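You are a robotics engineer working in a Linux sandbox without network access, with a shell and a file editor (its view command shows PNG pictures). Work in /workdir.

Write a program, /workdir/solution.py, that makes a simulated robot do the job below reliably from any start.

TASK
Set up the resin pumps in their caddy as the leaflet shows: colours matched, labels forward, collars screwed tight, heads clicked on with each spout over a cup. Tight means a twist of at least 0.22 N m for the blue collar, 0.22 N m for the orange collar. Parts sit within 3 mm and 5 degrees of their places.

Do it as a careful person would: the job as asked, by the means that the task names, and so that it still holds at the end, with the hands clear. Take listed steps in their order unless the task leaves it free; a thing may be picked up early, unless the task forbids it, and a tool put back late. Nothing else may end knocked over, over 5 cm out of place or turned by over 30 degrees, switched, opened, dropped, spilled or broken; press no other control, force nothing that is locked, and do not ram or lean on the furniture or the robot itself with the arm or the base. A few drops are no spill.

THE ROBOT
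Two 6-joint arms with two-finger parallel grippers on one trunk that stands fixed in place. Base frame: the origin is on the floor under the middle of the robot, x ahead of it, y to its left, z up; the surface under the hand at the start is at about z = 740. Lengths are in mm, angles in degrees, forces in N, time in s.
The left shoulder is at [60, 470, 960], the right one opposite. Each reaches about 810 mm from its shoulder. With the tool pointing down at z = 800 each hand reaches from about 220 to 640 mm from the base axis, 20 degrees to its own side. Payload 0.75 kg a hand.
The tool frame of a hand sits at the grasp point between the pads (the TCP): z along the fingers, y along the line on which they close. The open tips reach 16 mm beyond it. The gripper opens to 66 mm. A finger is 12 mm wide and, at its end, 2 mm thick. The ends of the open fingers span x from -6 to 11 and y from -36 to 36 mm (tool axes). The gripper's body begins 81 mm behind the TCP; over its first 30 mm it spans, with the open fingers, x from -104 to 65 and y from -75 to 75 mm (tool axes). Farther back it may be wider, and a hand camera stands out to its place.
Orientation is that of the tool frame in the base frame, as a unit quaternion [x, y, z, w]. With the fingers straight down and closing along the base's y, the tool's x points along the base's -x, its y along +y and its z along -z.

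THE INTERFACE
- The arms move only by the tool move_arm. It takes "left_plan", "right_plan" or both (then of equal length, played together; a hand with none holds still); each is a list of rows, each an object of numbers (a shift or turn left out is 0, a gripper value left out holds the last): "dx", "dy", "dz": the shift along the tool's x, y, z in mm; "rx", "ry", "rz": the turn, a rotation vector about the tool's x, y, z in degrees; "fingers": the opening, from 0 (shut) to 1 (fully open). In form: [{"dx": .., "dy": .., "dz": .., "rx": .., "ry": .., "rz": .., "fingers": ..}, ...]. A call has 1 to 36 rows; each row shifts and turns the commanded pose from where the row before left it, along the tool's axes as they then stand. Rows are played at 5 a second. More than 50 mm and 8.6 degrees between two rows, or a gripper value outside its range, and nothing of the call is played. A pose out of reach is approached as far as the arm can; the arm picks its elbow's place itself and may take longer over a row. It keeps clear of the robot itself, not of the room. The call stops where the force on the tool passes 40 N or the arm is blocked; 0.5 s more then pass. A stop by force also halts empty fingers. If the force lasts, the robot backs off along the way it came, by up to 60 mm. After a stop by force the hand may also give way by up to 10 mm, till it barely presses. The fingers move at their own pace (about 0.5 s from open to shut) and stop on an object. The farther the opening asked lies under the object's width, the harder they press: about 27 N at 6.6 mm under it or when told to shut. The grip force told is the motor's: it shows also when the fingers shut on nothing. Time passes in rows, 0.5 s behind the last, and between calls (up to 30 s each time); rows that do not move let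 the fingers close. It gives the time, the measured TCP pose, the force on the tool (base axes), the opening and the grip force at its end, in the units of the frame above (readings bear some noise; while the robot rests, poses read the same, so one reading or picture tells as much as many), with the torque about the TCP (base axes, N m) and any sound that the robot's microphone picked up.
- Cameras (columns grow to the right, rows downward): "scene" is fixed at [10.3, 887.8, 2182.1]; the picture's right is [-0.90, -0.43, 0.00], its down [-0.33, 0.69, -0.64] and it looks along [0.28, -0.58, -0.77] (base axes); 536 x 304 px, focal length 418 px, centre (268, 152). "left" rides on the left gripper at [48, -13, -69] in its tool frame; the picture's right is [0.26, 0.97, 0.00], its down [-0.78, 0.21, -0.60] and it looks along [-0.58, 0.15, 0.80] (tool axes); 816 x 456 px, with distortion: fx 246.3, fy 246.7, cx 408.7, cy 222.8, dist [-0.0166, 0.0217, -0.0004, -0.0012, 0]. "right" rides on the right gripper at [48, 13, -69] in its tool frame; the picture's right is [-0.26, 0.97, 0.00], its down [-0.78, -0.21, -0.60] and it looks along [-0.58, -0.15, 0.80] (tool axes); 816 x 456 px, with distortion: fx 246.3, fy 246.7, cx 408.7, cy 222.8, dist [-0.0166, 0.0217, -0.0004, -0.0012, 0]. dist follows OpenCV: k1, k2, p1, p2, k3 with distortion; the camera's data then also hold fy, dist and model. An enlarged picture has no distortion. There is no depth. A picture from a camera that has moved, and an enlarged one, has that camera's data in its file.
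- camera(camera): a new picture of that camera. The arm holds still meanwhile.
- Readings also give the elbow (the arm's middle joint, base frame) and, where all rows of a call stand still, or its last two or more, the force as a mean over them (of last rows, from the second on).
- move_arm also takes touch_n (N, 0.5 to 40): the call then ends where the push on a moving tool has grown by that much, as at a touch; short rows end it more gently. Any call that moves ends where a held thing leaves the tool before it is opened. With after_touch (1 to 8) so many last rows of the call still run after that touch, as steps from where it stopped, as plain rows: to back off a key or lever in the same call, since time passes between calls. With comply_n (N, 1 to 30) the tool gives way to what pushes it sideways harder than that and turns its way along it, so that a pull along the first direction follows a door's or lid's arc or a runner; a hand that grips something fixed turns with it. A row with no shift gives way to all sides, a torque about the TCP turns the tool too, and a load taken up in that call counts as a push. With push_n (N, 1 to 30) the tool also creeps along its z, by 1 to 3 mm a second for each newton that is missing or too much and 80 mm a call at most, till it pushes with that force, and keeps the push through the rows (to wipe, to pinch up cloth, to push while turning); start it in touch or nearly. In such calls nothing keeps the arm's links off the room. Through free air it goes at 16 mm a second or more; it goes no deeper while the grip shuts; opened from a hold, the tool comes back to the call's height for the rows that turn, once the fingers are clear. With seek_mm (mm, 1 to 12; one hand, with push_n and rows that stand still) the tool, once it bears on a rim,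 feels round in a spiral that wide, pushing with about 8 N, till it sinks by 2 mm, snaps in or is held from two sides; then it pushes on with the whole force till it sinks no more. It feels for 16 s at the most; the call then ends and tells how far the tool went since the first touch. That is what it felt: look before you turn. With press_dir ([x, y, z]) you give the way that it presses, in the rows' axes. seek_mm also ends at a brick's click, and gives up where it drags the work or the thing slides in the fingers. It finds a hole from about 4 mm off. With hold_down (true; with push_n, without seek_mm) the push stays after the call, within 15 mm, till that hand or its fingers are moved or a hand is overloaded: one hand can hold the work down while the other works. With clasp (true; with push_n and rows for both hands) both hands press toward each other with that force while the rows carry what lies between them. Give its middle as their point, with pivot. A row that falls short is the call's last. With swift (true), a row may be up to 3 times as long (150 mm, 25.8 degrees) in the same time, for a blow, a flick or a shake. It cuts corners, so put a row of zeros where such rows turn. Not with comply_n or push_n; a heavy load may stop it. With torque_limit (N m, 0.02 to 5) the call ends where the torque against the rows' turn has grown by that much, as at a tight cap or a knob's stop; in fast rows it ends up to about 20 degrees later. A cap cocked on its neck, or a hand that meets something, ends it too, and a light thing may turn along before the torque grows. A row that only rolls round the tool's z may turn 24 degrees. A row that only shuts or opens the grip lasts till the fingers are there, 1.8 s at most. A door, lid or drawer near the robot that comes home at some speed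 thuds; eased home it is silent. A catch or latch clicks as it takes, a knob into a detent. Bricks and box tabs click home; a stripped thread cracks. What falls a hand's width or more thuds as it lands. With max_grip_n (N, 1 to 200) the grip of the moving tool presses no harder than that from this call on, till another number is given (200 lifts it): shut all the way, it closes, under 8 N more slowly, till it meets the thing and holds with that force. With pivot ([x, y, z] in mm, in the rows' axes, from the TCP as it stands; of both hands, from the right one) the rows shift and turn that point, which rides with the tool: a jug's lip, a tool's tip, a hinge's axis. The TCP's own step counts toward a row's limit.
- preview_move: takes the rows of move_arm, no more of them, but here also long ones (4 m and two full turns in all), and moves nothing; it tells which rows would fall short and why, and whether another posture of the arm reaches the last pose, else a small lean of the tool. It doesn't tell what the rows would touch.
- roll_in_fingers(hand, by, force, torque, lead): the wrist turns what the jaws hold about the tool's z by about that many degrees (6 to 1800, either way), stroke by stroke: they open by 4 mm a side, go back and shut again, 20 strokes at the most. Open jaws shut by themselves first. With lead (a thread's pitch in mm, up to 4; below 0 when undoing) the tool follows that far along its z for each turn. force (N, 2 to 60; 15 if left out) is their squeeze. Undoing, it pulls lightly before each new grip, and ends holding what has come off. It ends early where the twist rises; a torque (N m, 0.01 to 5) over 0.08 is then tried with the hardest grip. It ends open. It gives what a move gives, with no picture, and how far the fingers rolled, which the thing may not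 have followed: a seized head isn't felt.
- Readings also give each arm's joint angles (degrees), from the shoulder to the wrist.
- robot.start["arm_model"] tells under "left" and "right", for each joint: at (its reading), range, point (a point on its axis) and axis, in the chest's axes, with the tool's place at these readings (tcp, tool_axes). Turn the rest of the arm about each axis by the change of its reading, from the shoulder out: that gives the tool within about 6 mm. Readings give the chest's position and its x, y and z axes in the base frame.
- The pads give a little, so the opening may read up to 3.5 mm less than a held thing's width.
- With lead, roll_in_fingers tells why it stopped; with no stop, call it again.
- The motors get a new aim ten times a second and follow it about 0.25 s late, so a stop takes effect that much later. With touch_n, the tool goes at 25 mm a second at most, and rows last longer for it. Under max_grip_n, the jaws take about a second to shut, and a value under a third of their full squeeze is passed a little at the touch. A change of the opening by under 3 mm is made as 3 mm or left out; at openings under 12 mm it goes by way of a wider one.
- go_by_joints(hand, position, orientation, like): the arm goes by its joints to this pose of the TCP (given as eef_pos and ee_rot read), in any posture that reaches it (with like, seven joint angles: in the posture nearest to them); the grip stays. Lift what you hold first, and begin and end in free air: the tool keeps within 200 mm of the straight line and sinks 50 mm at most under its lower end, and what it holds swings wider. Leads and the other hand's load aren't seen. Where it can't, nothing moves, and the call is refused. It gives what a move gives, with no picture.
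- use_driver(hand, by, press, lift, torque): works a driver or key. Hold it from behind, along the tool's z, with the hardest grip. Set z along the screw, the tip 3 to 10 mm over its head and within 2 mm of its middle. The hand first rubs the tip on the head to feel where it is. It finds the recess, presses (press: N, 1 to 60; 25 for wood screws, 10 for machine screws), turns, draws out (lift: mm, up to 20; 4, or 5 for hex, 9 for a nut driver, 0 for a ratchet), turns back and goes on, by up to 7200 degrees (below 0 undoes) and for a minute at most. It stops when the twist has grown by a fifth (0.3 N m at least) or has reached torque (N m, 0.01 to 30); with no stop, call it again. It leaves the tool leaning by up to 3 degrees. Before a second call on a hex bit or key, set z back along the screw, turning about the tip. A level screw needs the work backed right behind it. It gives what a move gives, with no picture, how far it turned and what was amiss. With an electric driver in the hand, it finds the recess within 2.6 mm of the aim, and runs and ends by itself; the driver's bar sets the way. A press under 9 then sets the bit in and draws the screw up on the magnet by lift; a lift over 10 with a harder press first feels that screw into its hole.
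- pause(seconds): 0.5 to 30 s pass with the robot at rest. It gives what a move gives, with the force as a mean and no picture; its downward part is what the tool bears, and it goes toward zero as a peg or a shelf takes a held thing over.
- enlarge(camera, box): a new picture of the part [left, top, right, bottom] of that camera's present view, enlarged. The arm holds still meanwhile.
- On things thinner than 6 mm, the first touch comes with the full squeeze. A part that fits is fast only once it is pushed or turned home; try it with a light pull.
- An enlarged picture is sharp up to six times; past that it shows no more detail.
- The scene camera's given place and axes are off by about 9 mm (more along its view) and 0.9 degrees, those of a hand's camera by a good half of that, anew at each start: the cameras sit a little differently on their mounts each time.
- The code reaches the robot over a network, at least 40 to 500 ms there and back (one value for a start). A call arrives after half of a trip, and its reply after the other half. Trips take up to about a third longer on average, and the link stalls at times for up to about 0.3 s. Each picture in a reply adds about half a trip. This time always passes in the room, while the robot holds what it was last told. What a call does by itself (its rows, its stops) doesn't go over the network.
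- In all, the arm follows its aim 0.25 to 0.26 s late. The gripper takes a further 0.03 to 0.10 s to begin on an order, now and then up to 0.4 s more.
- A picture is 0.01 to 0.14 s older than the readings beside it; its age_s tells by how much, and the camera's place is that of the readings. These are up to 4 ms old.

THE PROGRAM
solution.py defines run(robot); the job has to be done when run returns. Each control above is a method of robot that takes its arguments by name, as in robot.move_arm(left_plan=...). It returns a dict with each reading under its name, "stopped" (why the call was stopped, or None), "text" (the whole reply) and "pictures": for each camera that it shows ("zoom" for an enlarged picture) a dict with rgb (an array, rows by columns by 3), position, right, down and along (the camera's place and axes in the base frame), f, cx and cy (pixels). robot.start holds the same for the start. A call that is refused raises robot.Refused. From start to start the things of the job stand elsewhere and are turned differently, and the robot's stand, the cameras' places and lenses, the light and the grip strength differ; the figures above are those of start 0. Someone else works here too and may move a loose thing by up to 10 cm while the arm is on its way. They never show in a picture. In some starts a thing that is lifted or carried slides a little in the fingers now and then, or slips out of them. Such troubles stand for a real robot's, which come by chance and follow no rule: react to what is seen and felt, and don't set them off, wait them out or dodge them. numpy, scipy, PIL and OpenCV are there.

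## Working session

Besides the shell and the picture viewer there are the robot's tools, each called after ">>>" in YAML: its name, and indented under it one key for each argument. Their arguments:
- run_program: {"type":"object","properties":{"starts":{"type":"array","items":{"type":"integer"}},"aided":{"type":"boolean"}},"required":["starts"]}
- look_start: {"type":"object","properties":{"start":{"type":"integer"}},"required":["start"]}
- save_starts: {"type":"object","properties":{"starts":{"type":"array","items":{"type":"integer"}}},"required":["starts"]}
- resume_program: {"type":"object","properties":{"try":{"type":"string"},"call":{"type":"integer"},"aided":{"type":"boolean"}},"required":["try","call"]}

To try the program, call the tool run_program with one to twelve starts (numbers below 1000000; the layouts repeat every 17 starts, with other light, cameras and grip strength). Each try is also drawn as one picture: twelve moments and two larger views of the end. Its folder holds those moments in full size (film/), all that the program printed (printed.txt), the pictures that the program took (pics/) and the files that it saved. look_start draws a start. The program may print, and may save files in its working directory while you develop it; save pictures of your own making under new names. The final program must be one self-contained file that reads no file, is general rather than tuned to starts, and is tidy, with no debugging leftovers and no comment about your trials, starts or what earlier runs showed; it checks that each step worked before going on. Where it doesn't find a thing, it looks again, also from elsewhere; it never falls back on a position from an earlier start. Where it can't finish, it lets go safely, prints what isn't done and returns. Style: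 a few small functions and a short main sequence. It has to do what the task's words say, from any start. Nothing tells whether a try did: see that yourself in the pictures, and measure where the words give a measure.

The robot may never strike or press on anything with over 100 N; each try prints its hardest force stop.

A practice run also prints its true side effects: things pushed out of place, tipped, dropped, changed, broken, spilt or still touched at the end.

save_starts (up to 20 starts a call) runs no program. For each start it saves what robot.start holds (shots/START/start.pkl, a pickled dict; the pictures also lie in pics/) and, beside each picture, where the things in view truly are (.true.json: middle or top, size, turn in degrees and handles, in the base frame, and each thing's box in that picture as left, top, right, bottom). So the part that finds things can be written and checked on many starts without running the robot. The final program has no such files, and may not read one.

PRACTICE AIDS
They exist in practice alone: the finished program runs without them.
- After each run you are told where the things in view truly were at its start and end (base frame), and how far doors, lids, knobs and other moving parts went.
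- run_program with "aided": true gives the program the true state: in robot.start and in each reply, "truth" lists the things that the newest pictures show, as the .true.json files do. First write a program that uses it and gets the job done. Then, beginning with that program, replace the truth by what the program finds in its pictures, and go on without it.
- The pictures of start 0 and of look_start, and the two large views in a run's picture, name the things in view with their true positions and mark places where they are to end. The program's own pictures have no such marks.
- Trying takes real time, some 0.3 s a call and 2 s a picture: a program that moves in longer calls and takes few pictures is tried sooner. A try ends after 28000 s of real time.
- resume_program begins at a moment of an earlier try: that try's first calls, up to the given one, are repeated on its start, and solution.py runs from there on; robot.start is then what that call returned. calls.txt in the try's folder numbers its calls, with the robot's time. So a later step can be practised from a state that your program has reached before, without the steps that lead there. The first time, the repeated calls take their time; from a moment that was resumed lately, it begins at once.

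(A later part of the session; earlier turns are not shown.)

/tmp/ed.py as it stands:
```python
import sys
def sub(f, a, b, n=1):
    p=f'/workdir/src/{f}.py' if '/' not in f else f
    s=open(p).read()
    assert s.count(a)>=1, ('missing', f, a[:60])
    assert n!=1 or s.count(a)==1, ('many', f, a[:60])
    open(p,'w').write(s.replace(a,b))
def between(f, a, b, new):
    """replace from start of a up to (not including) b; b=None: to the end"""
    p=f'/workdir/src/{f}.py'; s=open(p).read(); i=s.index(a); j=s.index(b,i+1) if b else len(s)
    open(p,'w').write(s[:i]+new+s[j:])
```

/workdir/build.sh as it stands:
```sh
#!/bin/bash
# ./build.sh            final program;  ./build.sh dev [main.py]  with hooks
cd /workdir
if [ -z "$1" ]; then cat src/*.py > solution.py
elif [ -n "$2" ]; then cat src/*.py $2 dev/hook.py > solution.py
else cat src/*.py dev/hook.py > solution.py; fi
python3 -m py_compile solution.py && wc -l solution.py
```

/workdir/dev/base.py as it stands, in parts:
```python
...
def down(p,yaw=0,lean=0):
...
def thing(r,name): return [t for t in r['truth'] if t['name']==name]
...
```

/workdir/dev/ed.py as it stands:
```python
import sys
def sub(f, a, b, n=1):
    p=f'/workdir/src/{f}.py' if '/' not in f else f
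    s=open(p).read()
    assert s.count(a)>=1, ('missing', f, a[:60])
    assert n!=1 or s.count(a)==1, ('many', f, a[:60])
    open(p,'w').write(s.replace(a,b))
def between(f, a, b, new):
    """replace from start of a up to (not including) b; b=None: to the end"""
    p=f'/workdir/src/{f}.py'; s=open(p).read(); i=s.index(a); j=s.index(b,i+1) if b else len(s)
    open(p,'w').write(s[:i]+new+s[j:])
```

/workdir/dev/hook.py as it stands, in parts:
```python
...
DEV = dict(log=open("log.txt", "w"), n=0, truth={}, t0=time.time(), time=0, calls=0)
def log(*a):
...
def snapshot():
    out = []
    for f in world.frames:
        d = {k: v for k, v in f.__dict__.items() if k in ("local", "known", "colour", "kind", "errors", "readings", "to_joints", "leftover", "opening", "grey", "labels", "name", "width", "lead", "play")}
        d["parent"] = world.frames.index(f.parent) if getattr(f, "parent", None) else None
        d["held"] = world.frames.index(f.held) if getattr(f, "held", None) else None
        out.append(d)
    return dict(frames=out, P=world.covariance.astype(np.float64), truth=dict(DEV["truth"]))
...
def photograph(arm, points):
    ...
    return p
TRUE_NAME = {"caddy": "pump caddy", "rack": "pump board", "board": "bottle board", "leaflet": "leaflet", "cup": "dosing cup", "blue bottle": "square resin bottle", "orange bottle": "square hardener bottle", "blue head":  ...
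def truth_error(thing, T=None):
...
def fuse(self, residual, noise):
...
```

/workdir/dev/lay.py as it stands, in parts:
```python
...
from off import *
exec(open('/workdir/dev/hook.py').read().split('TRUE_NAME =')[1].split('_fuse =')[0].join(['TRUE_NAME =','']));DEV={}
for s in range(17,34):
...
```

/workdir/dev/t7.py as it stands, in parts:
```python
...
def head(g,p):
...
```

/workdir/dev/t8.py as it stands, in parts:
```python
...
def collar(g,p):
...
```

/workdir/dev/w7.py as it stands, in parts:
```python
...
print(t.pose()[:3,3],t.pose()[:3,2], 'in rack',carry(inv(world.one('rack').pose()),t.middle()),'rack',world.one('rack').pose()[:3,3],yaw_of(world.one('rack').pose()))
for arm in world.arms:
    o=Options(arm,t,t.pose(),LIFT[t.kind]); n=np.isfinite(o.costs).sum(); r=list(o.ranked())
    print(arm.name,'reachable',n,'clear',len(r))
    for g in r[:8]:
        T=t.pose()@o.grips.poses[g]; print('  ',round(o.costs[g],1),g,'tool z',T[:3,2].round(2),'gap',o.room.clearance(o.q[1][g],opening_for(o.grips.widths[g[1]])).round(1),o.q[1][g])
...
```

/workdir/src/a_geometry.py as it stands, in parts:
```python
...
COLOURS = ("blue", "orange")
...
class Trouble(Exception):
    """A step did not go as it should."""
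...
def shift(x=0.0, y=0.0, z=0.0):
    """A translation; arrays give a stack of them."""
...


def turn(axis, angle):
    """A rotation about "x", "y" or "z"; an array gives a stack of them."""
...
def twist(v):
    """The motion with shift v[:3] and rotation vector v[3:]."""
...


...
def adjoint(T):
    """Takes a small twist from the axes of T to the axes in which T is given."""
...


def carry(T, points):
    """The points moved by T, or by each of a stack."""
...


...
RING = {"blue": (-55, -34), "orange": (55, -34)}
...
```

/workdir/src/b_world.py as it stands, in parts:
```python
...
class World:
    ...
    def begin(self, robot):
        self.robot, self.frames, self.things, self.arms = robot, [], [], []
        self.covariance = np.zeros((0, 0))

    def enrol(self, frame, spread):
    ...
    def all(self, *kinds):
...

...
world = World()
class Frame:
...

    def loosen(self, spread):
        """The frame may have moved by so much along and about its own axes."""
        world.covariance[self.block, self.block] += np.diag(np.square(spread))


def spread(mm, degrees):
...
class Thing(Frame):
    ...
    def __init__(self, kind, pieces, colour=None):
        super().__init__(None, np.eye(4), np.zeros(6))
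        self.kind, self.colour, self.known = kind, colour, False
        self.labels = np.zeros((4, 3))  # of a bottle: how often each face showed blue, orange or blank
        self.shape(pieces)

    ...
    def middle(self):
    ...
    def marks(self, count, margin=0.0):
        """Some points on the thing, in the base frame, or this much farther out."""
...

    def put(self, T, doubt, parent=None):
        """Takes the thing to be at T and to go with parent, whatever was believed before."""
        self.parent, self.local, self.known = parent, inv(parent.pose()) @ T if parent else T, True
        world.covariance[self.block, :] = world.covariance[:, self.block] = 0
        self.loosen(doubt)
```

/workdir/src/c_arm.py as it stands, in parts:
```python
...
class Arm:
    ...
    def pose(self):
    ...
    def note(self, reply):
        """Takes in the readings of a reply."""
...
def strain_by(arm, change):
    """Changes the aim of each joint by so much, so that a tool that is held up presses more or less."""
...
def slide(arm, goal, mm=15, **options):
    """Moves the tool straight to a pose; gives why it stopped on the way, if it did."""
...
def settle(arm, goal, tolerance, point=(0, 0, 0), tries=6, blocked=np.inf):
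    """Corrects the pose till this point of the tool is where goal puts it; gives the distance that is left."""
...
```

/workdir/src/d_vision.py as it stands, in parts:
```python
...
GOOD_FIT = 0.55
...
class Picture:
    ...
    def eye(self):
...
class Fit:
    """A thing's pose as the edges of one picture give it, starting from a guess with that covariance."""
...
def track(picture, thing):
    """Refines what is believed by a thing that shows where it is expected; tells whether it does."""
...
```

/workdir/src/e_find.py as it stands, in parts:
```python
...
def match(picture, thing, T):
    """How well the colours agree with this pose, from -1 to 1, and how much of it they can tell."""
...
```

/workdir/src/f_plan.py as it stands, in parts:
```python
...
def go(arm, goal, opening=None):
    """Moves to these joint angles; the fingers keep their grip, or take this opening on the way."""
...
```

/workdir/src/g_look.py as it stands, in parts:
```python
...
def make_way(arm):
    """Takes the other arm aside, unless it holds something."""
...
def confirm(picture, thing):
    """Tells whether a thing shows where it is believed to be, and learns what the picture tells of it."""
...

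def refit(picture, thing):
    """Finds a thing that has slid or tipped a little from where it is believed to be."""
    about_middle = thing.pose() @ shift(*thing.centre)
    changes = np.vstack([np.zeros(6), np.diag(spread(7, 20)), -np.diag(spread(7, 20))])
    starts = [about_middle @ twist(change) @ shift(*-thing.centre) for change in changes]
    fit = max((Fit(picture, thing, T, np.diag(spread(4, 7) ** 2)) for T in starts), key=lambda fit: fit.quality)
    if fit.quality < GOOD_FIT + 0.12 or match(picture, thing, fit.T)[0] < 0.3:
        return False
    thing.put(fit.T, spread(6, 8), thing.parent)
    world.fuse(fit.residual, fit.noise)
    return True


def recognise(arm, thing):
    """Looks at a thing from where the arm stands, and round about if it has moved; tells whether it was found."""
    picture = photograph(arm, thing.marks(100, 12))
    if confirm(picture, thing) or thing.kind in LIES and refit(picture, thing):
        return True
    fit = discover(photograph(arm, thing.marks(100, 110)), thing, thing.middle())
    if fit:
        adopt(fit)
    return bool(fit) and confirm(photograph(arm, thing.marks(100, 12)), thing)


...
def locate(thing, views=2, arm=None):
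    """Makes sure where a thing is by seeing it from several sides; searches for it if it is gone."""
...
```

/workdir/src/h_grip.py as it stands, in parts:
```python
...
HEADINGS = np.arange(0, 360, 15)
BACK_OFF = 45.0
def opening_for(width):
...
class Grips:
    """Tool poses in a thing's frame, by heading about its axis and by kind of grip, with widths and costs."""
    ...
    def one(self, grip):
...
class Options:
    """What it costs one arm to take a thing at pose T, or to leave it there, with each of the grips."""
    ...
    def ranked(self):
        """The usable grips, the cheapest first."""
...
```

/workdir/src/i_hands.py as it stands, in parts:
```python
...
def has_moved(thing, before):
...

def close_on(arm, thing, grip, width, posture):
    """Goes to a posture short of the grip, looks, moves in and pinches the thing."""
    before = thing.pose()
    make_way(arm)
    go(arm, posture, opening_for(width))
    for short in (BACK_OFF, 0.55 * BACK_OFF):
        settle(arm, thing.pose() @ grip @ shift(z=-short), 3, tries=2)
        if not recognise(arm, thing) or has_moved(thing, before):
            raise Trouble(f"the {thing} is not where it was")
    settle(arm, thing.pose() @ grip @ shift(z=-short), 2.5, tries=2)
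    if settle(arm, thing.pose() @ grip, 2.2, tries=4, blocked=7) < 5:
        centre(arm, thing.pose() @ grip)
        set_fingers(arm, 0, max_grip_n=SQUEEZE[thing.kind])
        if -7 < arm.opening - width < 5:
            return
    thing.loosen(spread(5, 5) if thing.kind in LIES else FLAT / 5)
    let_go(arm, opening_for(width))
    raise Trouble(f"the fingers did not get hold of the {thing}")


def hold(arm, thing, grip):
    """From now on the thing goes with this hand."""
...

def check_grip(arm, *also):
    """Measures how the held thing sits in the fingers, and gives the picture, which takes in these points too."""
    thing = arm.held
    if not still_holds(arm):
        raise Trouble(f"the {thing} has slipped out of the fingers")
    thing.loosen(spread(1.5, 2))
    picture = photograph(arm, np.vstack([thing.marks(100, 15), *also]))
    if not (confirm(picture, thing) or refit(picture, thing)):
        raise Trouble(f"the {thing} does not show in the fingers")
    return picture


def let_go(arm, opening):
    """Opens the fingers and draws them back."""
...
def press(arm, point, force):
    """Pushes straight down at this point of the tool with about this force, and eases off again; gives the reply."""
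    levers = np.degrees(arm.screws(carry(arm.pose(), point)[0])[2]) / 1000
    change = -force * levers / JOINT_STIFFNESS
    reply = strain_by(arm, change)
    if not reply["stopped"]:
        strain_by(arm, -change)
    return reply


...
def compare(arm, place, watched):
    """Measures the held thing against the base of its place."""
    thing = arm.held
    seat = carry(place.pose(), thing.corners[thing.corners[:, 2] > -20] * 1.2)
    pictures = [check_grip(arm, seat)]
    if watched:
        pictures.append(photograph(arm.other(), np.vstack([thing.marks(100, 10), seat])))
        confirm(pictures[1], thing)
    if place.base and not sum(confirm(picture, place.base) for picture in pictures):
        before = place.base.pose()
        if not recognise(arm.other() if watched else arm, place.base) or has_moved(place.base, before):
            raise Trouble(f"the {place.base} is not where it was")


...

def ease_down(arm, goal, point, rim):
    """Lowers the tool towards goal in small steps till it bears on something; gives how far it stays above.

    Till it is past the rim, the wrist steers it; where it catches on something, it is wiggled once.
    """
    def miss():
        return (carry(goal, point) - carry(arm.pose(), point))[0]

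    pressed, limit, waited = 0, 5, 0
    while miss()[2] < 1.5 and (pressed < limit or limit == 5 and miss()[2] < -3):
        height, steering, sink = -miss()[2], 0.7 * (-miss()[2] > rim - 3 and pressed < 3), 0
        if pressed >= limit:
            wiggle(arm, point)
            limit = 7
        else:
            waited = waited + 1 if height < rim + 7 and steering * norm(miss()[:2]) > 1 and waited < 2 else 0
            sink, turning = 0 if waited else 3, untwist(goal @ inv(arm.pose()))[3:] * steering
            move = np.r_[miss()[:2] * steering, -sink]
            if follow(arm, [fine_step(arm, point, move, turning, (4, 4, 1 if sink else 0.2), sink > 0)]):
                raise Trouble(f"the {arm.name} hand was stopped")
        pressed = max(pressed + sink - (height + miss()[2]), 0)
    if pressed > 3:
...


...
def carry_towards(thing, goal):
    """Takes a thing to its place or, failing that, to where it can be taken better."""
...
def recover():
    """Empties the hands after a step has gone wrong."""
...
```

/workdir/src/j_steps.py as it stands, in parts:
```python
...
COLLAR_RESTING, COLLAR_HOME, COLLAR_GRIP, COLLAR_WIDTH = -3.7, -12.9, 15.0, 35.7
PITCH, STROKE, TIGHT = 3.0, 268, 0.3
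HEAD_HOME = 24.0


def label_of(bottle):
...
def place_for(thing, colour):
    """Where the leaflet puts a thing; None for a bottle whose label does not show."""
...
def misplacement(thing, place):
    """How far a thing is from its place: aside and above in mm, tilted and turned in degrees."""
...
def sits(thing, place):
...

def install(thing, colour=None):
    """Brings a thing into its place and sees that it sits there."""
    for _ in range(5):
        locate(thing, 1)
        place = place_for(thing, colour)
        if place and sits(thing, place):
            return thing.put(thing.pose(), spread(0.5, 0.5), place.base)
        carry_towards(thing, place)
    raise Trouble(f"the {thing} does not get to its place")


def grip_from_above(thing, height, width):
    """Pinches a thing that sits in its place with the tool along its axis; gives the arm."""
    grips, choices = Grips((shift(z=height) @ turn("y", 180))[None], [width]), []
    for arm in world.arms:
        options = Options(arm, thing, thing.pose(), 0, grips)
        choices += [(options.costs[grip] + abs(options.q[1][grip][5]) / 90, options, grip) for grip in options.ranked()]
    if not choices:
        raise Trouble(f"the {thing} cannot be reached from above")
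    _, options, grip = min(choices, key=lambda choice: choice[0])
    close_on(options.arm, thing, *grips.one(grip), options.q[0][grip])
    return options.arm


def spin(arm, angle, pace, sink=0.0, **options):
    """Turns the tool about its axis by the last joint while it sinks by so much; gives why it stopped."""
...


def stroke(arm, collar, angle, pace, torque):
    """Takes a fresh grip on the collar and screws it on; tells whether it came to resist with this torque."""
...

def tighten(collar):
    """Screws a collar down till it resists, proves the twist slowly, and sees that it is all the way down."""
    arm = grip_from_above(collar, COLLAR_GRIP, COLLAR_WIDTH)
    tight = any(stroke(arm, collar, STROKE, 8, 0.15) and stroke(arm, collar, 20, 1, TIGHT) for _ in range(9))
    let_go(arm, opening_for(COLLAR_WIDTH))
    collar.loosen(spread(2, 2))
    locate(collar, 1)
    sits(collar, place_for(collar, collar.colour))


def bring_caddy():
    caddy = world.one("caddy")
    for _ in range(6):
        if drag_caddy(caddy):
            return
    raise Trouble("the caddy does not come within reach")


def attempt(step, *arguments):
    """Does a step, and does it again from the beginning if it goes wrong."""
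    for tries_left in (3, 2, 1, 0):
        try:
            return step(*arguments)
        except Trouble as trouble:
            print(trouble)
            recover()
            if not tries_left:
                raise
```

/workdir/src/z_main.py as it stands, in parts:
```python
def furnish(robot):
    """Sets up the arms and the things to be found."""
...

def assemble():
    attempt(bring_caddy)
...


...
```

```bash
cd /workdir/dev; python3 - <<'P'
from ed import *
sub('b_world','''    def loosen(self, spread):
        """The frame may have moved by so much along and about its own axes."""
        world.covariance[self.block, self.block] += np.diag(np.square(spread))

''','')
sub('b_world','''    def put(self, T, doubt, parent=None):''','''    def pivot(self):
        """The frame about which the thing would slide and tip: the hand that holds it, or its own middle."""
        return inv(self.local) if self.parent in world.arms else shift(*self.centre)

    def covariance(self, doubt):
        A = adjoint(self.pivot())
        return A @ np.diag(np.square(doubt)) @ A.T

    def loosen(self, doubt):
        """The thing may have moved by so much along and about the axes of its pivot."""
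        world.covariance[self.block, self.block] += self.covariance(doubt)

    def put(self, T, doubt, parent=None):''')
sub('b_world','''        self.kind, self.colour, self.known = kind, colour, False
''','''        self.kind, self.colour, self.known = kind, colour, False
        self.fast = False  # screwed tight or clicked on
''')
between('g_look','def refit(picture, thing):','def recognise(','''def refit(picture, thing):
    """Finds a thing that has slid or tipped a little from where it is believed to be."""
    changes, pivot = np.vstack([np.zeros(6), np.diag(spread(7, 18)), -np.diag(spread(7, 18))]), thing.pivot()
    if thing.parent in world.arms:
        changes = np.vstack([changes, np.outer((-50, -40, -30, -9, 9, 30, 40, 50), np.eye(6)[4])])
    starts = [thing.pose() @ pivot @ twist(change) @ inv(pivot) for change in changes]
    fit = max((Fit(picture, thing, T, thing.covariance(spread(4, 7))) for T in starts), key=lambda fit: fit.quality)
    if fit.quality < GOOD_FIT + 0.12 or match(picture, thing, fit.T)[0] < 0.3:
        return False
    thing.put(fit.T, spread(6, 8), thing.parent)
    world.fuse(fit.residual, fit.noise)
    return True


''')
sub('c_arm','''    for arm in world.arms:
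        arm.note(reply)
    return reply''','''    for arm in world.arms:
        arm.note(reply)
    world.snaps += "snap" in str(reply.get("heard"))
    return reply''')
sub('b_world','''        self.covariance = np.zeros((0, 0))
''','''        self.covariance, self.snaps = np.zeros((0, 0)), 0
''')
between('i_hands','def close_on(','    if settle(arm, thing.pose() @ grip, 2.2','''def approach(arm, thing, grip, opening, posture):
    """Goes to a posture short of a grip and then closer, making sure that the thing is still there."""
    before = thing.pose()
    make_way(arm)
    go(arm, posture, opening)
    for short in (BACK_OFF, 0.55 * BACK_OFF):
        settle(arm, thing.pose() @ grip @ shift(z=-short), 3, tries=2)
        if not recognise(arm, thing) or has_moved(thing, before):
            raise Trouble(f"the {thing} is not where it was")
    settle(arm, thing.pose() @ grip @ shift(z=-short), 2.5, tries=2)


def close_on(arm, thing, grip, width, posture):
    """Moves in from a posture short of the grip and pinches the thing."""
    approach(arm, thing, grip, opening_for(width), posture)
''')
sub('i_hands','''with about this force, and eases off again; gives the reply."""''','''with about this force, and eases off again."""''')
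sub('i_hands','''    reply = strain_by(arm, change)
    if not reply["stopped"]:
        strain_by(arm, -change)
    return reply
''','''    if not strain_by(arm, change)["stopped"]:
        strain_by(arm, -change)
''')
sub('i_hands','''    seat = carry(place.pose(), thing.corners[thing.corners[:, 2] > -20] * 1.2)
    pictures = [check_grip(arm, seat)]
''','''    seat = carry(place.pose(), thing.corners[thing.corners[:, 2] > -20] * 1.2)
    pictures = [check_grip(arm, seat, sure=place.base is not None)]
''')
sub('i_hands','def check_grip(arm, *also):','def check_grip(arm, *also, sure=True):')
sub('i_hands','if not (confirm(picture, thing) or refit(picture, thing)):','if not (confirm(picture, thing) or refit(picture, thing)) and sure:')
between('j_steps','def install(','def spin(','''def install(thing, colour=None):
    """Brings a thing into its place and sees that it sits there."""
    for _ in range(5):
        locate(thing, 1)
        place = place_for(thing, colour)
        if place and sits(thing, place):
            return thing.put(thing.pose(), spread(0.5, 0.5), place.base)
        thing.fast, world.snaps = False, 0
        carry_towards(thing, place)
    raise Trouble(f"the {thing} does not get to its place")


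def from_above(thing, tool, width, headings=HEADINGS):
    """The arm, grip, width and posture with which a tool pose on a thing's axis is best reached."""
    grips, choices = Grips(tool[None], [width], 0.0, headings), []
    for arm in world.arms:
        options = Options(arm, thing, thing.pose(), 0, grips)
        choices += [(options.costs[grip] + abs(options.q[1][grip][5]) / 90, options, grip) for grip in options.ranked()]
    if not choices:
        raise Trouble(f"the {thing} cannot be reached from above")
    _, options, grip = min(choices, key=lambda choice: choice[0])
    return options.arm, thing, *grips.one(grip), options.q[0][grip]


''')
between('j_steps','def tighten(collar):','def bring_caddy():','''def tighten(collar):
    """Screws a collar down till it resists, proves the twist slowly, and sees that it is all the way down."""
    arm, *grip = from_above(collar, shift(z=COLLAR_GRIP) @ turn("y", 180), COLLAR_WIDTH)
    close_on(arm, *grip)
    try:
        tight = any(stroke(arm, collar, STROKE, 8, 0.15) and stroke(arm, collar, 20, 1, TIGHT) for _ in range(8))
    finally:
        let_go(arm, opening_for(COLLAR_WIDTH))
        collar.loosen(spread(3, 3))
    locate(collar, 2)
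    _, above, tilted, _ = misplacement(collar, place_for(collar, collar.colour))
    log("SITS screwed", tight, above + COLLAR_RESTING - COLLAR_HOME, tilted)
    if not tight or above + COLLAR_RESTING > COLLAR_HOME + 3.5 or tilted > 6:
        raise Trouble(f"the {collar} is not screwed tight")


def click_on(head):
    """Presses a head onto its stem with the fingertips till it is heard to snap."""
    arm, _, grip, _, posture = from_above(head, shift(z=25) @ turn("y", 180) @ shift(*-FINGERTIPS), 0)
    approach(arm, head, grip, 12, posture)
    goal = head.pose() @ grip
    settle(arm, goal @ shift(z=-6), 2, tries=3)
    ease_down(arm, goal @ shift(z=3), FINGERTIPS, 5, loose=False)
    for force in (22, 27, 32):
        if not world.snaps:
            press(arm, FINGERTIPS, force)
    slide(arm, arm.pose() @ shift(z=-BACK_OFF))
    if not world.snaps:
        raise Trouble(f"the {head} does not click")


def aim_spout(head):
    """Turns a head till its spout points at the ring."""
    for _ in range(5):
        head.loosen(spread(1, 3))
        locate(head, 2)
        turned = misplacement(head, place_for(head, head.colour))[3]
        log("SITS spout", turned)
        if abs(turned) < 2.2 + DEV.get("aim", 0):
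            return
        arm, *grip = from_above(head, shift(z=22) @ turn("y", 180), 26, [0, 180])
        close_on(arm, *grip)
        hold(arm, head, inv(head.pose()) @ arm.pose())
        check_grip(arm)
        spin(arm, misplacement(head, place_for(head, head.colour))[3], 1)
        head.put(head.pose(), spread(1, 3), world.one("pump", head.colour))
        let_go(arm, opening_for(26))
    raise Trouble(f"the spout of the {head} does not stay over its ring")


def fit_collar(collar):
    install(collar, collar.colour)
    if not collar.fast:
        tighten(collar)
        collar.fast = True


def fit_head(head):
    install(head, head.colour)
    if not head.fast:
        aim_spout(head)
        click_on(head)
        head.fast = True
    aim_spout(head)


''')
sub('j_steps','''HEAD_HOME = 24.0
''','''HEAD_HOME = 24.0
FINGERTIPS = np.array([2.7, 0, 16])
''')
sub('j_steps',' + DEV.get("aim", 0)','')
sub('i_hands','def ease_down(arm, goal, point, rim):','def ease_down(arm, goal, point, rim, loose=True):')
sub('i_hands','limit == 5 and miss()[2] < -3)','loose and limit == 5 and miss()[2] < -3)')
sub('i_hands','where it catches on something, it is wiggled once.','where a loose fit catches, it is wiggled once.')
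between('j_steps','def attempt(',None,'''def attempt(step, *arguments):
    """Does a step, and does it again from the beginning if it goes wrong; tells whether it worked."""
    for _ in range(4):
        try:
            step(*arguments)
            return True
        except Exception as trouble:
            print(trouble)
            log(traceback.format_exc() if not isinstance(trouble, Trouble) else "")
            with contextlib.suppress(Exception):
                recover()
    return False


''')
between('z_main','def assemble():',None,'''def fit_bottles():
    for bottle in sorted(world.all("bottle"), key=lambda bottle: bottle.middle()[0]):
        install(bottle)


def fit_cup(colour):
    ring = carry(world.one("caddy").pose(), (*RING[colour], 0))
    free = [cup for cup in world.all("cup") if cup.colour in (None, colour)]
    cup = min(free, key=lambda cup: (cup.colour != colour, norm(cup.middle() - ring)))
    cup.colour = colour
    install(cup, colour)


def leaflet_steps():
    """What is to be done, in the order of the leaflet."""
    steps = [("bottles in their pockets", fit_bottles)]
    steps += [(f"{colour} pump in its bottle", install, world.one("pump", colour), colour) for colour in COLOURS]
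    steps += [(f"{colour} collar tight", fit_collar, world.one("collar", colour)) for colour in COLOURS]
    steps += [(f"{colour} head clicked on", fit_head, world.one("head", colour)) for colour in COLOURS]
    return steps + [(f"cup under the {colour} spout", fit_cup, colour) for colour in COLOURS]


def run(robot):
    furnish(robot)
    todo = [("finding the parts", survey), ("caddy within reach", bring_caddy)] + leaflet_steps()
    while todo and attempt(*todo[0][1:]):
        todo.pop(0)
    for arm in world.arms:
        attempt(park, arm)
    print("Not done: " + ", ".join(step[0] for step in todo) if todo else "All done.")
''')
P
grep -n "loosen\|\.put(" ../src/*.py | grep -v "def " | cut -c1-170
```

```text
../src/b_world.py:113:        self.loosen(doubt)
../src/c_arm.py:30:        self.hand.put(np.eye(4), np.zeros(6))
../src/e_find.py:155:        thing.put(fit.T, spread(15, 15))
../src/e_find.py:157:        thing.put(shift(*fit.T[:2, 3], TABLE) @ turn("z", yaw_of(fit.T)), FLAT)
../src/e_find.py:187:        leaflet.put(shift(*best[0, :2], TABLE) @ turn("z", best[0, 2]), np.zeros(6))
../src/g_look.py:62:    thing.put(fit.T, spread(6, 8), thing.parent)
../src/g_look.py:161:        pump.put(rack.pose() @ shift(*RACK_HOLE[pump.colour]), spread(1.5, 1.5))
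../src/i_hands.py:28:    thing.loosen(spread(5, 5) if thing.kind in LIES else FLAT / 5)
../src/i_hands.py:35:    thing.put(arm.pose() @ inv(grip), spread(2, 3), arm)
../src/i_hands.py:48:    thing.loosen(spread(1.5, 2))
../src/i_hands.py:58:        arm.held.put(arm.held.pose(), spread(3, 4))
../src/i_hands.py:170:            thing.put(likeness(thing, place.pose() @ turn("z", HEADINGS[heading[0]]), thing.pose()), spread(2, 3), place.base)
../src/i_hands.py:280:    caddy.put(flat_pose(np.r_[T[:2, 3], yaw_of(T)]), FLAT / 3)
../src/j_steps.py:63:            return thing.put(thing.pose(), spread(0.5, 0.5), place.base)
../src/j_steps.py:112:        collar.loosen(spread(3, 3))
../src/j_steps.py:138:        head.loosen(spread(1, 3))
../src/j_steps.py:149:        head.put(head.pose(), spread(1, 3), world.one("pump", head.colour))
```

```bash
cd /workdir/dev; python3 - <<'P'
from ed import *
sub('j_steps','''        hold(arm, head, inv(head.pose()) @ arm.pose())
        check_grip(arm)
        spin(arm, misplacement(head, place_for(head, head.colour))[3], 1)
        head.put(head.pose(), spread(1, 3), world.one("pump", head.colour))
''','''        head.loosen(spread(1, 3))
        track(photograph(arm, head.marks(100, 12)), head)
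        turned = misplacement(head, place_for(head, head.colour))[3]
        spin(arm, turned, 1)
        head.local = head.local @ turn("z", -turned)
''')
sub('/workdir/dev/hook.py','"cup": "dosing cup",','"cup": "dosing cup", "blue cup": "dosing cup", "orange cup": "dosing cup",')
sub('/workdir/dev/hook.py','"lead", "play")','"lead", "play", "fast")')
P
cd ..; sed -i 's/grep -E .>> (install|tighten|hand_over|wiggle|recover|drag|scan|click|aim)|/grep -E '"'"'Error|>> (install|tighten|hand_over|wiggle|recover|drag|scan|click|aim)|/; s/|SITS|ROLL|/|SITS|/' dev/ls_; cat dev/ls_; ./build.sh dev
```

```text
#!/bin/bash
# ls_ run [from] [to] : outline of a log
awk -v a=${2:-0} -v b=${3:-99999} '{n=substr($1,2)+0} n>=a && n<=b' /workdir/runs/$1/log.txt | grep -E 'Error|>> (install|tighten|hand_over|wiggle|recover|drag|scan|click|aim)|<< (plan|ease|refit)|!! (install|tighten|bring|click|aim)|SITS|real|sound|heard|click' | sed -e 's/ t[0-9]*\]/]/; s/  */ /g; s/\[ /[/g; s/>> //; s/<< //; s/ cpu .*//; s/ease_down/ease/' | cut -c1-${W:-150} | awk '{k=$2; if (k=="scan" && last=="scan") next; last=k; if (k=="install"||k=="tighten"||k=="!!") printf "\n"; printf "%s ", $0}'; echo
2214 solution.py
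```

>>> run_program:
  starts: [0,1,2,3,4,5,6,8]
  aided: true

```text
start 0: the program ran to its end; ended at 1313 s after 633 calls; force stops 0; side effects: none; picture: runs/025_start0/film.png
truly, at the start (base frame, mm): pump caddy middle [482.0, -96.0, 760.0], turned -165.0 degrees; square resin bottle middle [627.0, 120.0, 812.0], turned -43.0 degrees; blue pump middle [621.0, -404.0, 830.0], turned -87.0 degrees; dosing cup middle [490.0, 148.0, 769.0], turned -107.0 degrees; square hardener bottle middle [512.0, 238.0, 812.0], turned -83.0 degrees; orange pump middle [616.0, -324.0, 830.0], turned -87.0 degrees; dosing cup middle [399.0, 272.0, 756.0], turned 65.0 degrees; blue collar middle [421.0, -298.0, 754.0], turned 157.0 degrees; blue pump head middle [514.0, -355.0, 771.0], turned 93.0 degrees; orange collar middle [432.0, -445.0, 755.0], turned 174.0 degrees; orange pump head middle [537.0, -470.0, 753.0], turned -111.0 degrees; bottle board middle [531.0, 173.0, 744.0], turned -97.0 degrees; pump board middle [543.0, -368.0, 806.0], turned -87.0 degrees
truly, at the end (base frame, mm): pump caddy middle [330.0, -77.0, 760.0], turned 177.0 degrees; square resin bottle middle [384.0, -107.0, 820.0], turned 177.0 degrees; dosing cup middle [387.0, -45.0, 777.0], turned 143.0 degrees; square hardener bottle middle [274.0, -102.0, 820.0], turned 176.0 degrees; dosing cup middle [399.0, 272.0, 756.0], turned 65.0 degrees; blue collar middle [384.0, -107.0, 880.0], turned 38.0 degrees; blue pump head middle [384.0, -81.0, 921.0], turned 179.0 degrees; orange collar middle [274.0, -102.0, 880.0], turned -40.0 degrees; orange pump head middle [275.0, -76.0, 921.0], turned 179.0 degrees; pump board middle [543.0, -369.0, 806.0], turned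 -87.0 degrees
the right camera cannot get a view
the right camera cannot get a view
the right camera cannot get a view
the right camera cannot get a view
Not done: cup under the blue spout, cup under the orange spout

start 1: the program ran to its end; ended at 1351 s after 711 calls; force stops 0; side effects: none; picture: runs/025_start1/film.png
truly, at the start (base frame, mm): pump caddy middle [535.0, -86.0, 760.0], turned -87.0 degrees; square resin bottle middle [691.0, 128.0, 768.0], turned -94.0 degrees; blue pump middle [540.0, -423.0, 830.0], turned -98.0 degrees; dosing cup middle [372.0, 95.0, 756.0], turned 79.0 degrees; square hardener bottle middle [417.0, 208.0, 812.0], turned 36.0 degrees; orange pump middle [551.0, -343.0, 830.0], turned -98.0 degrees; dosing cup middle [494.0, 193.0, 769.0], turned 168.0 degrees; blue collar middle [495.0, -413.0, 757.0], turned -9.0 degrees; blue pump head middle [327.0, -396.0, 753.0], turned -77.0 degrees; orange collar middle [400.0, -319.0, 757.0], turned 132.0 degrees; orange pump head middle [399.0, -522.0, 752.0], turned -107.0 degrees; bottle board middle [516.0, 150.0, 744.0], turned -91.0 degrees; pump board middle [471.0, -373.0, 806.0], turned -98.0 degrees
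truly, at the end (base frame, mm): pump caddy middle [352.0, -90.0, 760.0], turned -179.0 degrees; square resin bottle middle [408.0, -118.0, 820.0], turned -179.0 degrees; dosing cup middle [406.0, -56.0, 777.0], turned 146.0 degrees; square hardener bottle middle [298.0, -118.0, 820.0], turned -179.0 degrees; dosing cup middle [490.0, 194.0, 769.0], turned 168.0 degrees; blue collar middle [408.0, -118.0, 880.0], turned 89.0 degrees; blue pump head middle [408.0, -92.0, 921.0], turned 179.0 degrees; orange collar middle [298.0, -118.0, 880.0], turned -86.0 degrees; orange pump head middle [299.0, -92.0, 921.0], turned 179.0 degrees; pump board middle [471.0, -373.0, 806.0], turned -98.0 degrees
the orange head does not click
the orange head does not click
the right camera cannot get a view
the right camera cannot get a view
the right camera cannot get a view
the right camera cannot get a view
Not done: cup under the blue spout, cup under the orange spout

start 2: the program ran to its end; ended at 167 s after 93 calls; force stops 0; side effects: none; picture: runs/025_start2/film.png
truly, at the start (base frame, mm): pump caddy middle [625.0, -94.0, 760.0], turned -103.0 degrees; square resin bottle middle [670.0, 126.0, 812.0], turned 176.0 degrees; blue pump middle [642.0, -388.0, 830.0], turned -93.0 degrees; dosing cup middle [456.0, 58.0, 769.0], turned -93.0 degrees; square hardener bottle middle [610.0, 238.0, 812.0], turned -111.0 degrees; orange pump middle [647.0, -308.0, 830.0], turned -93.0 degrees; dosing cup middle [497.0, 142.0, 769.0], turned 81.0 degrees; blue collar middle [634.0, -446.0, 757.0], turned 133.0 degrees; blue pump head middle [501.0, -327.0, 758.0], turned -123.0 degrees; orange collar middle [458.0, -250.0, 754.0], turned -85.0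 degrees; orange pump head middle [558.0, -413.0, 758.0], turned 108.0 degrees; pump board middle [570.0, -343.0, 806.0], turned -93.0 degrees
truly, at the end (base frame, mm): pump caddy middle [555.0, -79.0, 760.0], turned -103.0 degrees; square resin bottle middle [670.0, 126.0, 812.0], turned 176.0 degrees; blue pump middle [642.0, -388.0, 830.0], turned -93.0 degrees; dosing cup middle [456.0, 58.0, 769.0], turned -93.0 degrees; square hardener bottle middle [610.0, 238.0, 812.0], turned -111.0 degrees; orange pump middle [647.0, -308.0, 830.0], turned -93.0 degrees; dosing cup middle [497.0, 142.0, 769.0], turned 81.0 degrees; blue collar middle [634.0, -446.0, 757.0], turned 133.0 degrees; blue pump head middle [501.0, -327.0, 758.0], turned -123.0 degrees; orange collar middle [458.0, -250.0, 754.0], turned -85.0 degrees; orange pump head middle [558.0, -413.0, 758.0], turned 108.0 degrees; pump board middle [570.0, -343.0, 806.0], turned -93.0 degrees
the caddy is not where it was
the caddy is not where it was
the caddy is not where it was
the caddy is not where it was
Not done: caddy within reach, bottles in their pockets, blue pump in its bottle, orange pump in its bottle, blue collar tight, orange collar tight, blue head clicked on, orange head clicked on, cup under the blue spout, cup under the orange spout

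start 3: the program ran to its end; ended at 1419 s after 728 calls; force stops 0; side effects: none; picture: runs/025_start3/film.png
truly, at the start (base frame, mm): pump caddy middle [537.0, -101.0, 760.0], turned -89.0 degrees; square resin bottle middle [479.0, 187.0, 812.0], turned 87.0 degrees; blue pump middle [598.0, -381.0, 830.0], turned -86.0 degrees; dosing cup middle [462.0, 64.0, 769.0], turned -40.0 degrees; square hardener bottle middle [619.0, 232.0, 812.0], turned 50.0 degrees; orange pump middle [594.0, -301.0, 830.0], turned -86.0 degrees; dosing cup middle [371.0, 195.0, 756.0], turned 50.0 degrees; blue collar middle [421.0, -449.0, 754.0], turned -71.0 degrees; blue pump head middle [501.0, -381.0, 760.0], turned -71.0 degrees; orange collar middle [514.0, -271.0, 757.0], turned -67.0 degrees; orange pump head middle [496.0, -408.0, 771.0], turned 94.0 degrees; pump board middle [521.0, -346.0, 806.0], turned -86.0 degrees; bottle board middle [507.0, 154.0, 744.0], turned -97.0 degrees
truly, at the end (base frame, mm): pump caddy middle [337.0, -88.0, 760.0], turned -176.0 degrees; square resin bottle middle [394.0, -111.0, 820.0], turned -176.0 degrees; blue pump middle [394.0, -112.0, 842.0], turned 169.0 degrees; dosing cup middle [381.0, -57.0, 781.0], turned -49.0 degrees; square hardener bottle middle [284.0, -119.0, 820.0], turned -176.0 degrees; orange pump middle [285.0, -119.0, 842.0], turned -177.0 degrees; dosing cup middle [371.0, 195.0, 756.0], turned 50.0 degrees; blue collar middle [394.0, -111.0, 880.0], turned -146.0 degrees; blue pump head middle [392.0, -86.0, 921.0], turned -176.0 degrees; orange collar middle [284.0, -119.0, 880.0], turned -29.0 degrees; orange pump head middle [283.0, -93.0, 921.0], turned -175.0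 degrees; pump board middle [527.0, -346.0, 806.0], turned -86.0 degrees
the right camera cannot get a view
the right camera cannot get a view
the right camera cannot get a view
the right camera cannot get a view
Not done: cup under the blue spout, cup under the orange spout

start 4: the program ran to its end; ended at 183 s after 105 calls; force stops 1, the hardest at 40 N; side effects: none; picture: runs/025_start4/film.png
truly, at the start (base frame, mm): pump caddy middle [536.0, -50.0, 760.0], turned -10.0 degrees; square resin bottle middle [586.0, 122.0, 812.0], turned 122.0 degrees; blue pump middle [621.0, -330.0, 830.0], turned -85.0 degrees; dosing cup middle [423.0, 140.0, 769.0], turned 19.0 degrees; square hardener bottle middle [529.0, 219.0, 812.0], turned -13.0 degrees; orange pump middle [614.0, -250.0, 830.0], turned -85.0 degrees; dosing cup middle [435.0, 273.0, 769.0], turned -27.0 degrees; blue collar middle [562.0, -188.0, 755.0], turned -146.0 degrees; blue pump head middle [491.0, -297.0, 758.0], turned 94.0 degrees; orange collar middle [420.0, -234.0, 755.0], turned -176.0 degrees; orange pump head middle [519.0, -359.0, 771.0], turned 95.0 degrees; bottle board middle [512.0, 212.0, 744.0], turned -102.0 degrees; pump board middle [542.0, -296.0, 806.0], turned -85.0 degrees
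truly, at the end (base frame, mm): pump caddy middle [525.0, -59.0, 760.0], turned -9.0 degrees; square resin bottle middle [586.0, 122.0, 812.0], turned 122.0 degrees; blue pump middle [621.0, -330.0, 830.0], turned -85.0 degrees; dosing cup middle [423.0, 140.0, 769.0], turned 19.0 degrees; square hardener bottle middle [529.0, 219.0, 812.0], turned -13.0 degrees; orange pump middle [614.0, -250.0, 830.0], turned -85.0 degrees; dosing cup middle [435.0, 273.0, 769.0], turned -27.0 degrees; blue collar middle [562.0, -188.0, 755.0], turned -146.0 degrees; blue pump head middle [491.0, -297.0, 758.0], turned 94.0 degrees; orange collar middle [420.0, -234.0, 755.0], turned -176.0 degrees; orange pump head middle [519.0, -359.0, 771.0], turned 95.0 degrees; pump board middle [542.0, -296.0, 806.0], turned -85.0 degrees; bottle board middle [512.0, 212.0, 744.0], turned -102.0 degrees
the fingers did not get hold of the caddy
the fingers did not get hold of the caddy
the fingers did not get hold of the caddy
the right hand ran into something
Not done: caddy within reach, bottles in their pockets, blue pump in its bottle, orange pump in its bottle, blue collar tight, orange collar tight, blue head clicked on, orange head clicked on, cup under the blue spout, cup under the orange spout

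start 5: the program ran to its end; ended at 819 s after 425 calls; force stops 0; side effects: none; picture: runs/025_start5/film.png
truly, at the start (base frame, mm): pump caddy middle [518.0, -95.0, 760.0], turned -90.0 degrees; square resin bottle middle [664.0, 181.0, 768.0], turned -8.0 degrees; blue pump middle [570.0, -397.0, 830.0], turned -88.0 degrees; dosing cup middle [460.0, 142.0, 769.0], turned 104.0 degrees; square hardener bottle middle [470.0, 252.0, 812.0], turned -117.0 degrees; orange pump middle [568.0, -317.0, 830.0], turned -88.0 degrees; dosing cup middle [563.0, 91.0, 769.0], turned 45.0 degrees; blue collar middle [520.0, -268.0, 757.0], turned -35.0 degrees; blue pump head middle [379.0, -377.0, 752.0], turned 174.0 degrees; orange collar middle [609.0, -450.0, 754.0], turned 21.0 degrees; orange pump head middle [441.0, -512.0, 752.0], turned -67.0 degrees; bottle board middle [467.0, 161.0, 744.0], turned -71.0 degrees; pump board middle [494.0, -359.0, 806.0], turned -88.0 degrees
truly, at the end (base frame, mm): pump caddy middle [349.0, -91.0, 760.0], turned 179.0 degrees; square resin bottle middle [404.0, -120.0, 820.0], turned 177.0 degrees; blue pump middle [403.0, -120.0, 842.0], turned -62.0 degrees; dosing cup middle [458.0, 142.0, 769.0], turned 99.0 degrees; square hardener bottle middle [294.0, -117.0, 820.0], turned 179.0 degrees; orange pump middle [296.0, -118.0, 842.0], turned 165.0 degrees; dosing cup middle [189.0, 21.0, 756.0], turned -179.0 degrees; blue collar middle [404.0, -120.0, 880.0], turned 90.0 degrees; blue pump head middle [379.0, -377.0, 752.0], turned 174.0 degrees; orange collar middle [609.0, -450.0, 754.0], turned 21.0 degrees; orange pump head middle [441.0, -512.0, 752.0], turned -67.0 degrees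; pump board middle [494.0, -359.0, 806.0], turned -88.0 degrees
the left arm cannot go straight there
no grip takes the orange collar to its place
no grip takes the orange collar to its place
no grip takes the orange collar to its place
no grip takes the orange collar to its place
Not done: orange collar tight, blue head clicked on, orange head clicked on, cup under the blue spout, cup under the orange spout

start 6: the program ran to its end; ended at 997 s after 511 calls; force stops 0; side effects: none; picture: runs/025_start6/film.png
truly, at the start (base frame, mm): pump caddy middle [576.0, -98.0, 760.0], turned 84.0 degrees; square resin bottle middle [550.0, 118.0, 812.0], turned -60.0 degrees; blue pump middle [595.0, -391.0, 830.0], turned -93.0 degrees; dosing cup middle [451.0, 126.0, 769.0], turned 10.0 degrees; square hardener bottle middle [617.0, 224.0, 812.0], turned -111.0 degrees; orange pump middle [599.0, -311.0, 830.0], turned -93.0 degrees; dosing cup middle [448.0, 220.0, 769.0], turned -8.0 degrees; blue collar middle [535.0, -282.0, 757.0], turned -93.0 degrees; blue pump head middle [501.0, -366.0, 758.0], turned 99.0 degrees; orange collar middle [400.0, -409.0, 754.0], turned -21.0 degrees; orange pump head middle [506.0, -443.0, 755.0], turned -63.0 degrees; pump board middle [522.0, -347.0, 806.0], turned -93.0 degrees; bottle board middle [517.0, 140.0, 744.0], turned -92.0 degrees
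truly, at the end (base frame, mm): pump caddy middle [576.0, -98.0, 760.0], turned 84.0 degrees; square resin bottle middle [550.0, 118.0, 812.0], turned -60.0 degrees; blue pump middle [595.0, -391.0, 830.0], turned -93.0 degrees; dosing cup middle [451.0, 126.0, 769.0], turned 10.0 degrees; square hardener bottle middle [617.0, 224.0, 812.0], turned -111.0 degrees; orange pump middle [599.0, -311.0, 830.0], turned -93.0 degrees; dosing cup middle [448.0, 220.0, 769.0], turned -8.0 degrees; blue collar middle [535.0, -282.0, 757.0], turned -93.0 degrees; blue pump head middle [501.0, -366.0, 758.0], turned 99.0 degrees; orange collar middle [400.0, -409.0, 754.0], turned -21.0 degrees; orange pump head middle [506.0, -443.0, 755.0], turned -63.0 degrees; pump board middle [522.0, -347.0, 806.0], turned -93.0 degrees
cannot find the bottle, bottle
cannot find the bottle, bottle
cannot find the bottle, bottle
cannot find the bottle, bottle
Not done: finding the parts, caddy within reach, bottles in their pockets, blue pump in its bottle, orange pump in its bottle, blue collar tight, orange collar tight, blue head clicked on, orange head clicked on, cup under the blue spout, cup under the orange spout

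start 8: the program ran to its end; ended at 928 s after 569 calls; force stops 0; side effects: none; picture: runs/025_start8/film.png
truly, at the start (base frame, mm): pump caddy middle [518.0, -95.0, 760.0], turned -90.0 degrees; square resin bottle middle [599.0, 62.0, 812.0], turned 75.0 degrees; blue pump middle [587.0, -401.0, 830.0], turned -91.0 degrees; dosing cup middle [472.0, 66.0, 769.0], turned -104.0 degrees; square hardener bottle middle [531.0, 345.0, 768.0], turned -89.0 degrees; orange pump middle [589.0, -321.0, 830.0], turned -91.0 degrees; dosing cup middle [371.0, 257.0, 756.0], turned -96.0 degrees; blue collar middle [406.0, -361.0, 757.0], turned -135.0 degrees; blue pump head middle [514.0, -355.0, 768.0], turned -118.0 degrees; orange collar middle [465.0, -261.0, 757.0], turned 126.0 degrees; orange pump head middle [427.0, -524.0, 752.0], turned 102.0 degrees; bottle board middle [518.0, 150.0, 744.0], turned -90.0 degrees; pump board middle [513.0, -360.0, 806.0], turned -91.0 degrees
truly, at the end (base frame, mm): pump caddy middle [336.0, -85.0, 760.0], turned -173.0 degrees; square resin bottle middle [394.0, -106.0, 820.0], turned -173.0 degrees; blue pump middle [586.0, -401.0, 830.0], turned -75.0 degrees; dosing cup middle [472.0, 66.0, 769.0], turned -104.0 degrees; square hardener bottle middle [285.0, -119.0, 820.0], turned -173.0 degrees; orange pump middle [589.0, -322.0, 830.0], turned -91.0 degrees; dosing cup middle [327.0, 261.0, 756.0], turned -119.0 degrees; blue collar middle [406.0, -361.0, 757.0], turned -135.0 degrees; blue pump head middle [514.0, -355.0, 768.0], turned -118.0 degrees; orange collar middle [464.0, -264.0, 757.0], turned 127.0 degrees; orange pump head middle [427.0, -524.0, 752.0], turned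 102.0 degrees; pump board middle [513.0, -360.0, 806.0], turned -91.0 degrees
the orange bottle does not go into its place
the blue pump does not show in the fingers
cannot find the blue pump
cannot find the blue pump
cannot find the blue pump
Not done: blue pump in its bottle, orange pump in its bottle, blue collar tight, orange collar tight, blue head clicked on, orange head clicked on, cup under the blue spout, cup under the orange spout
```

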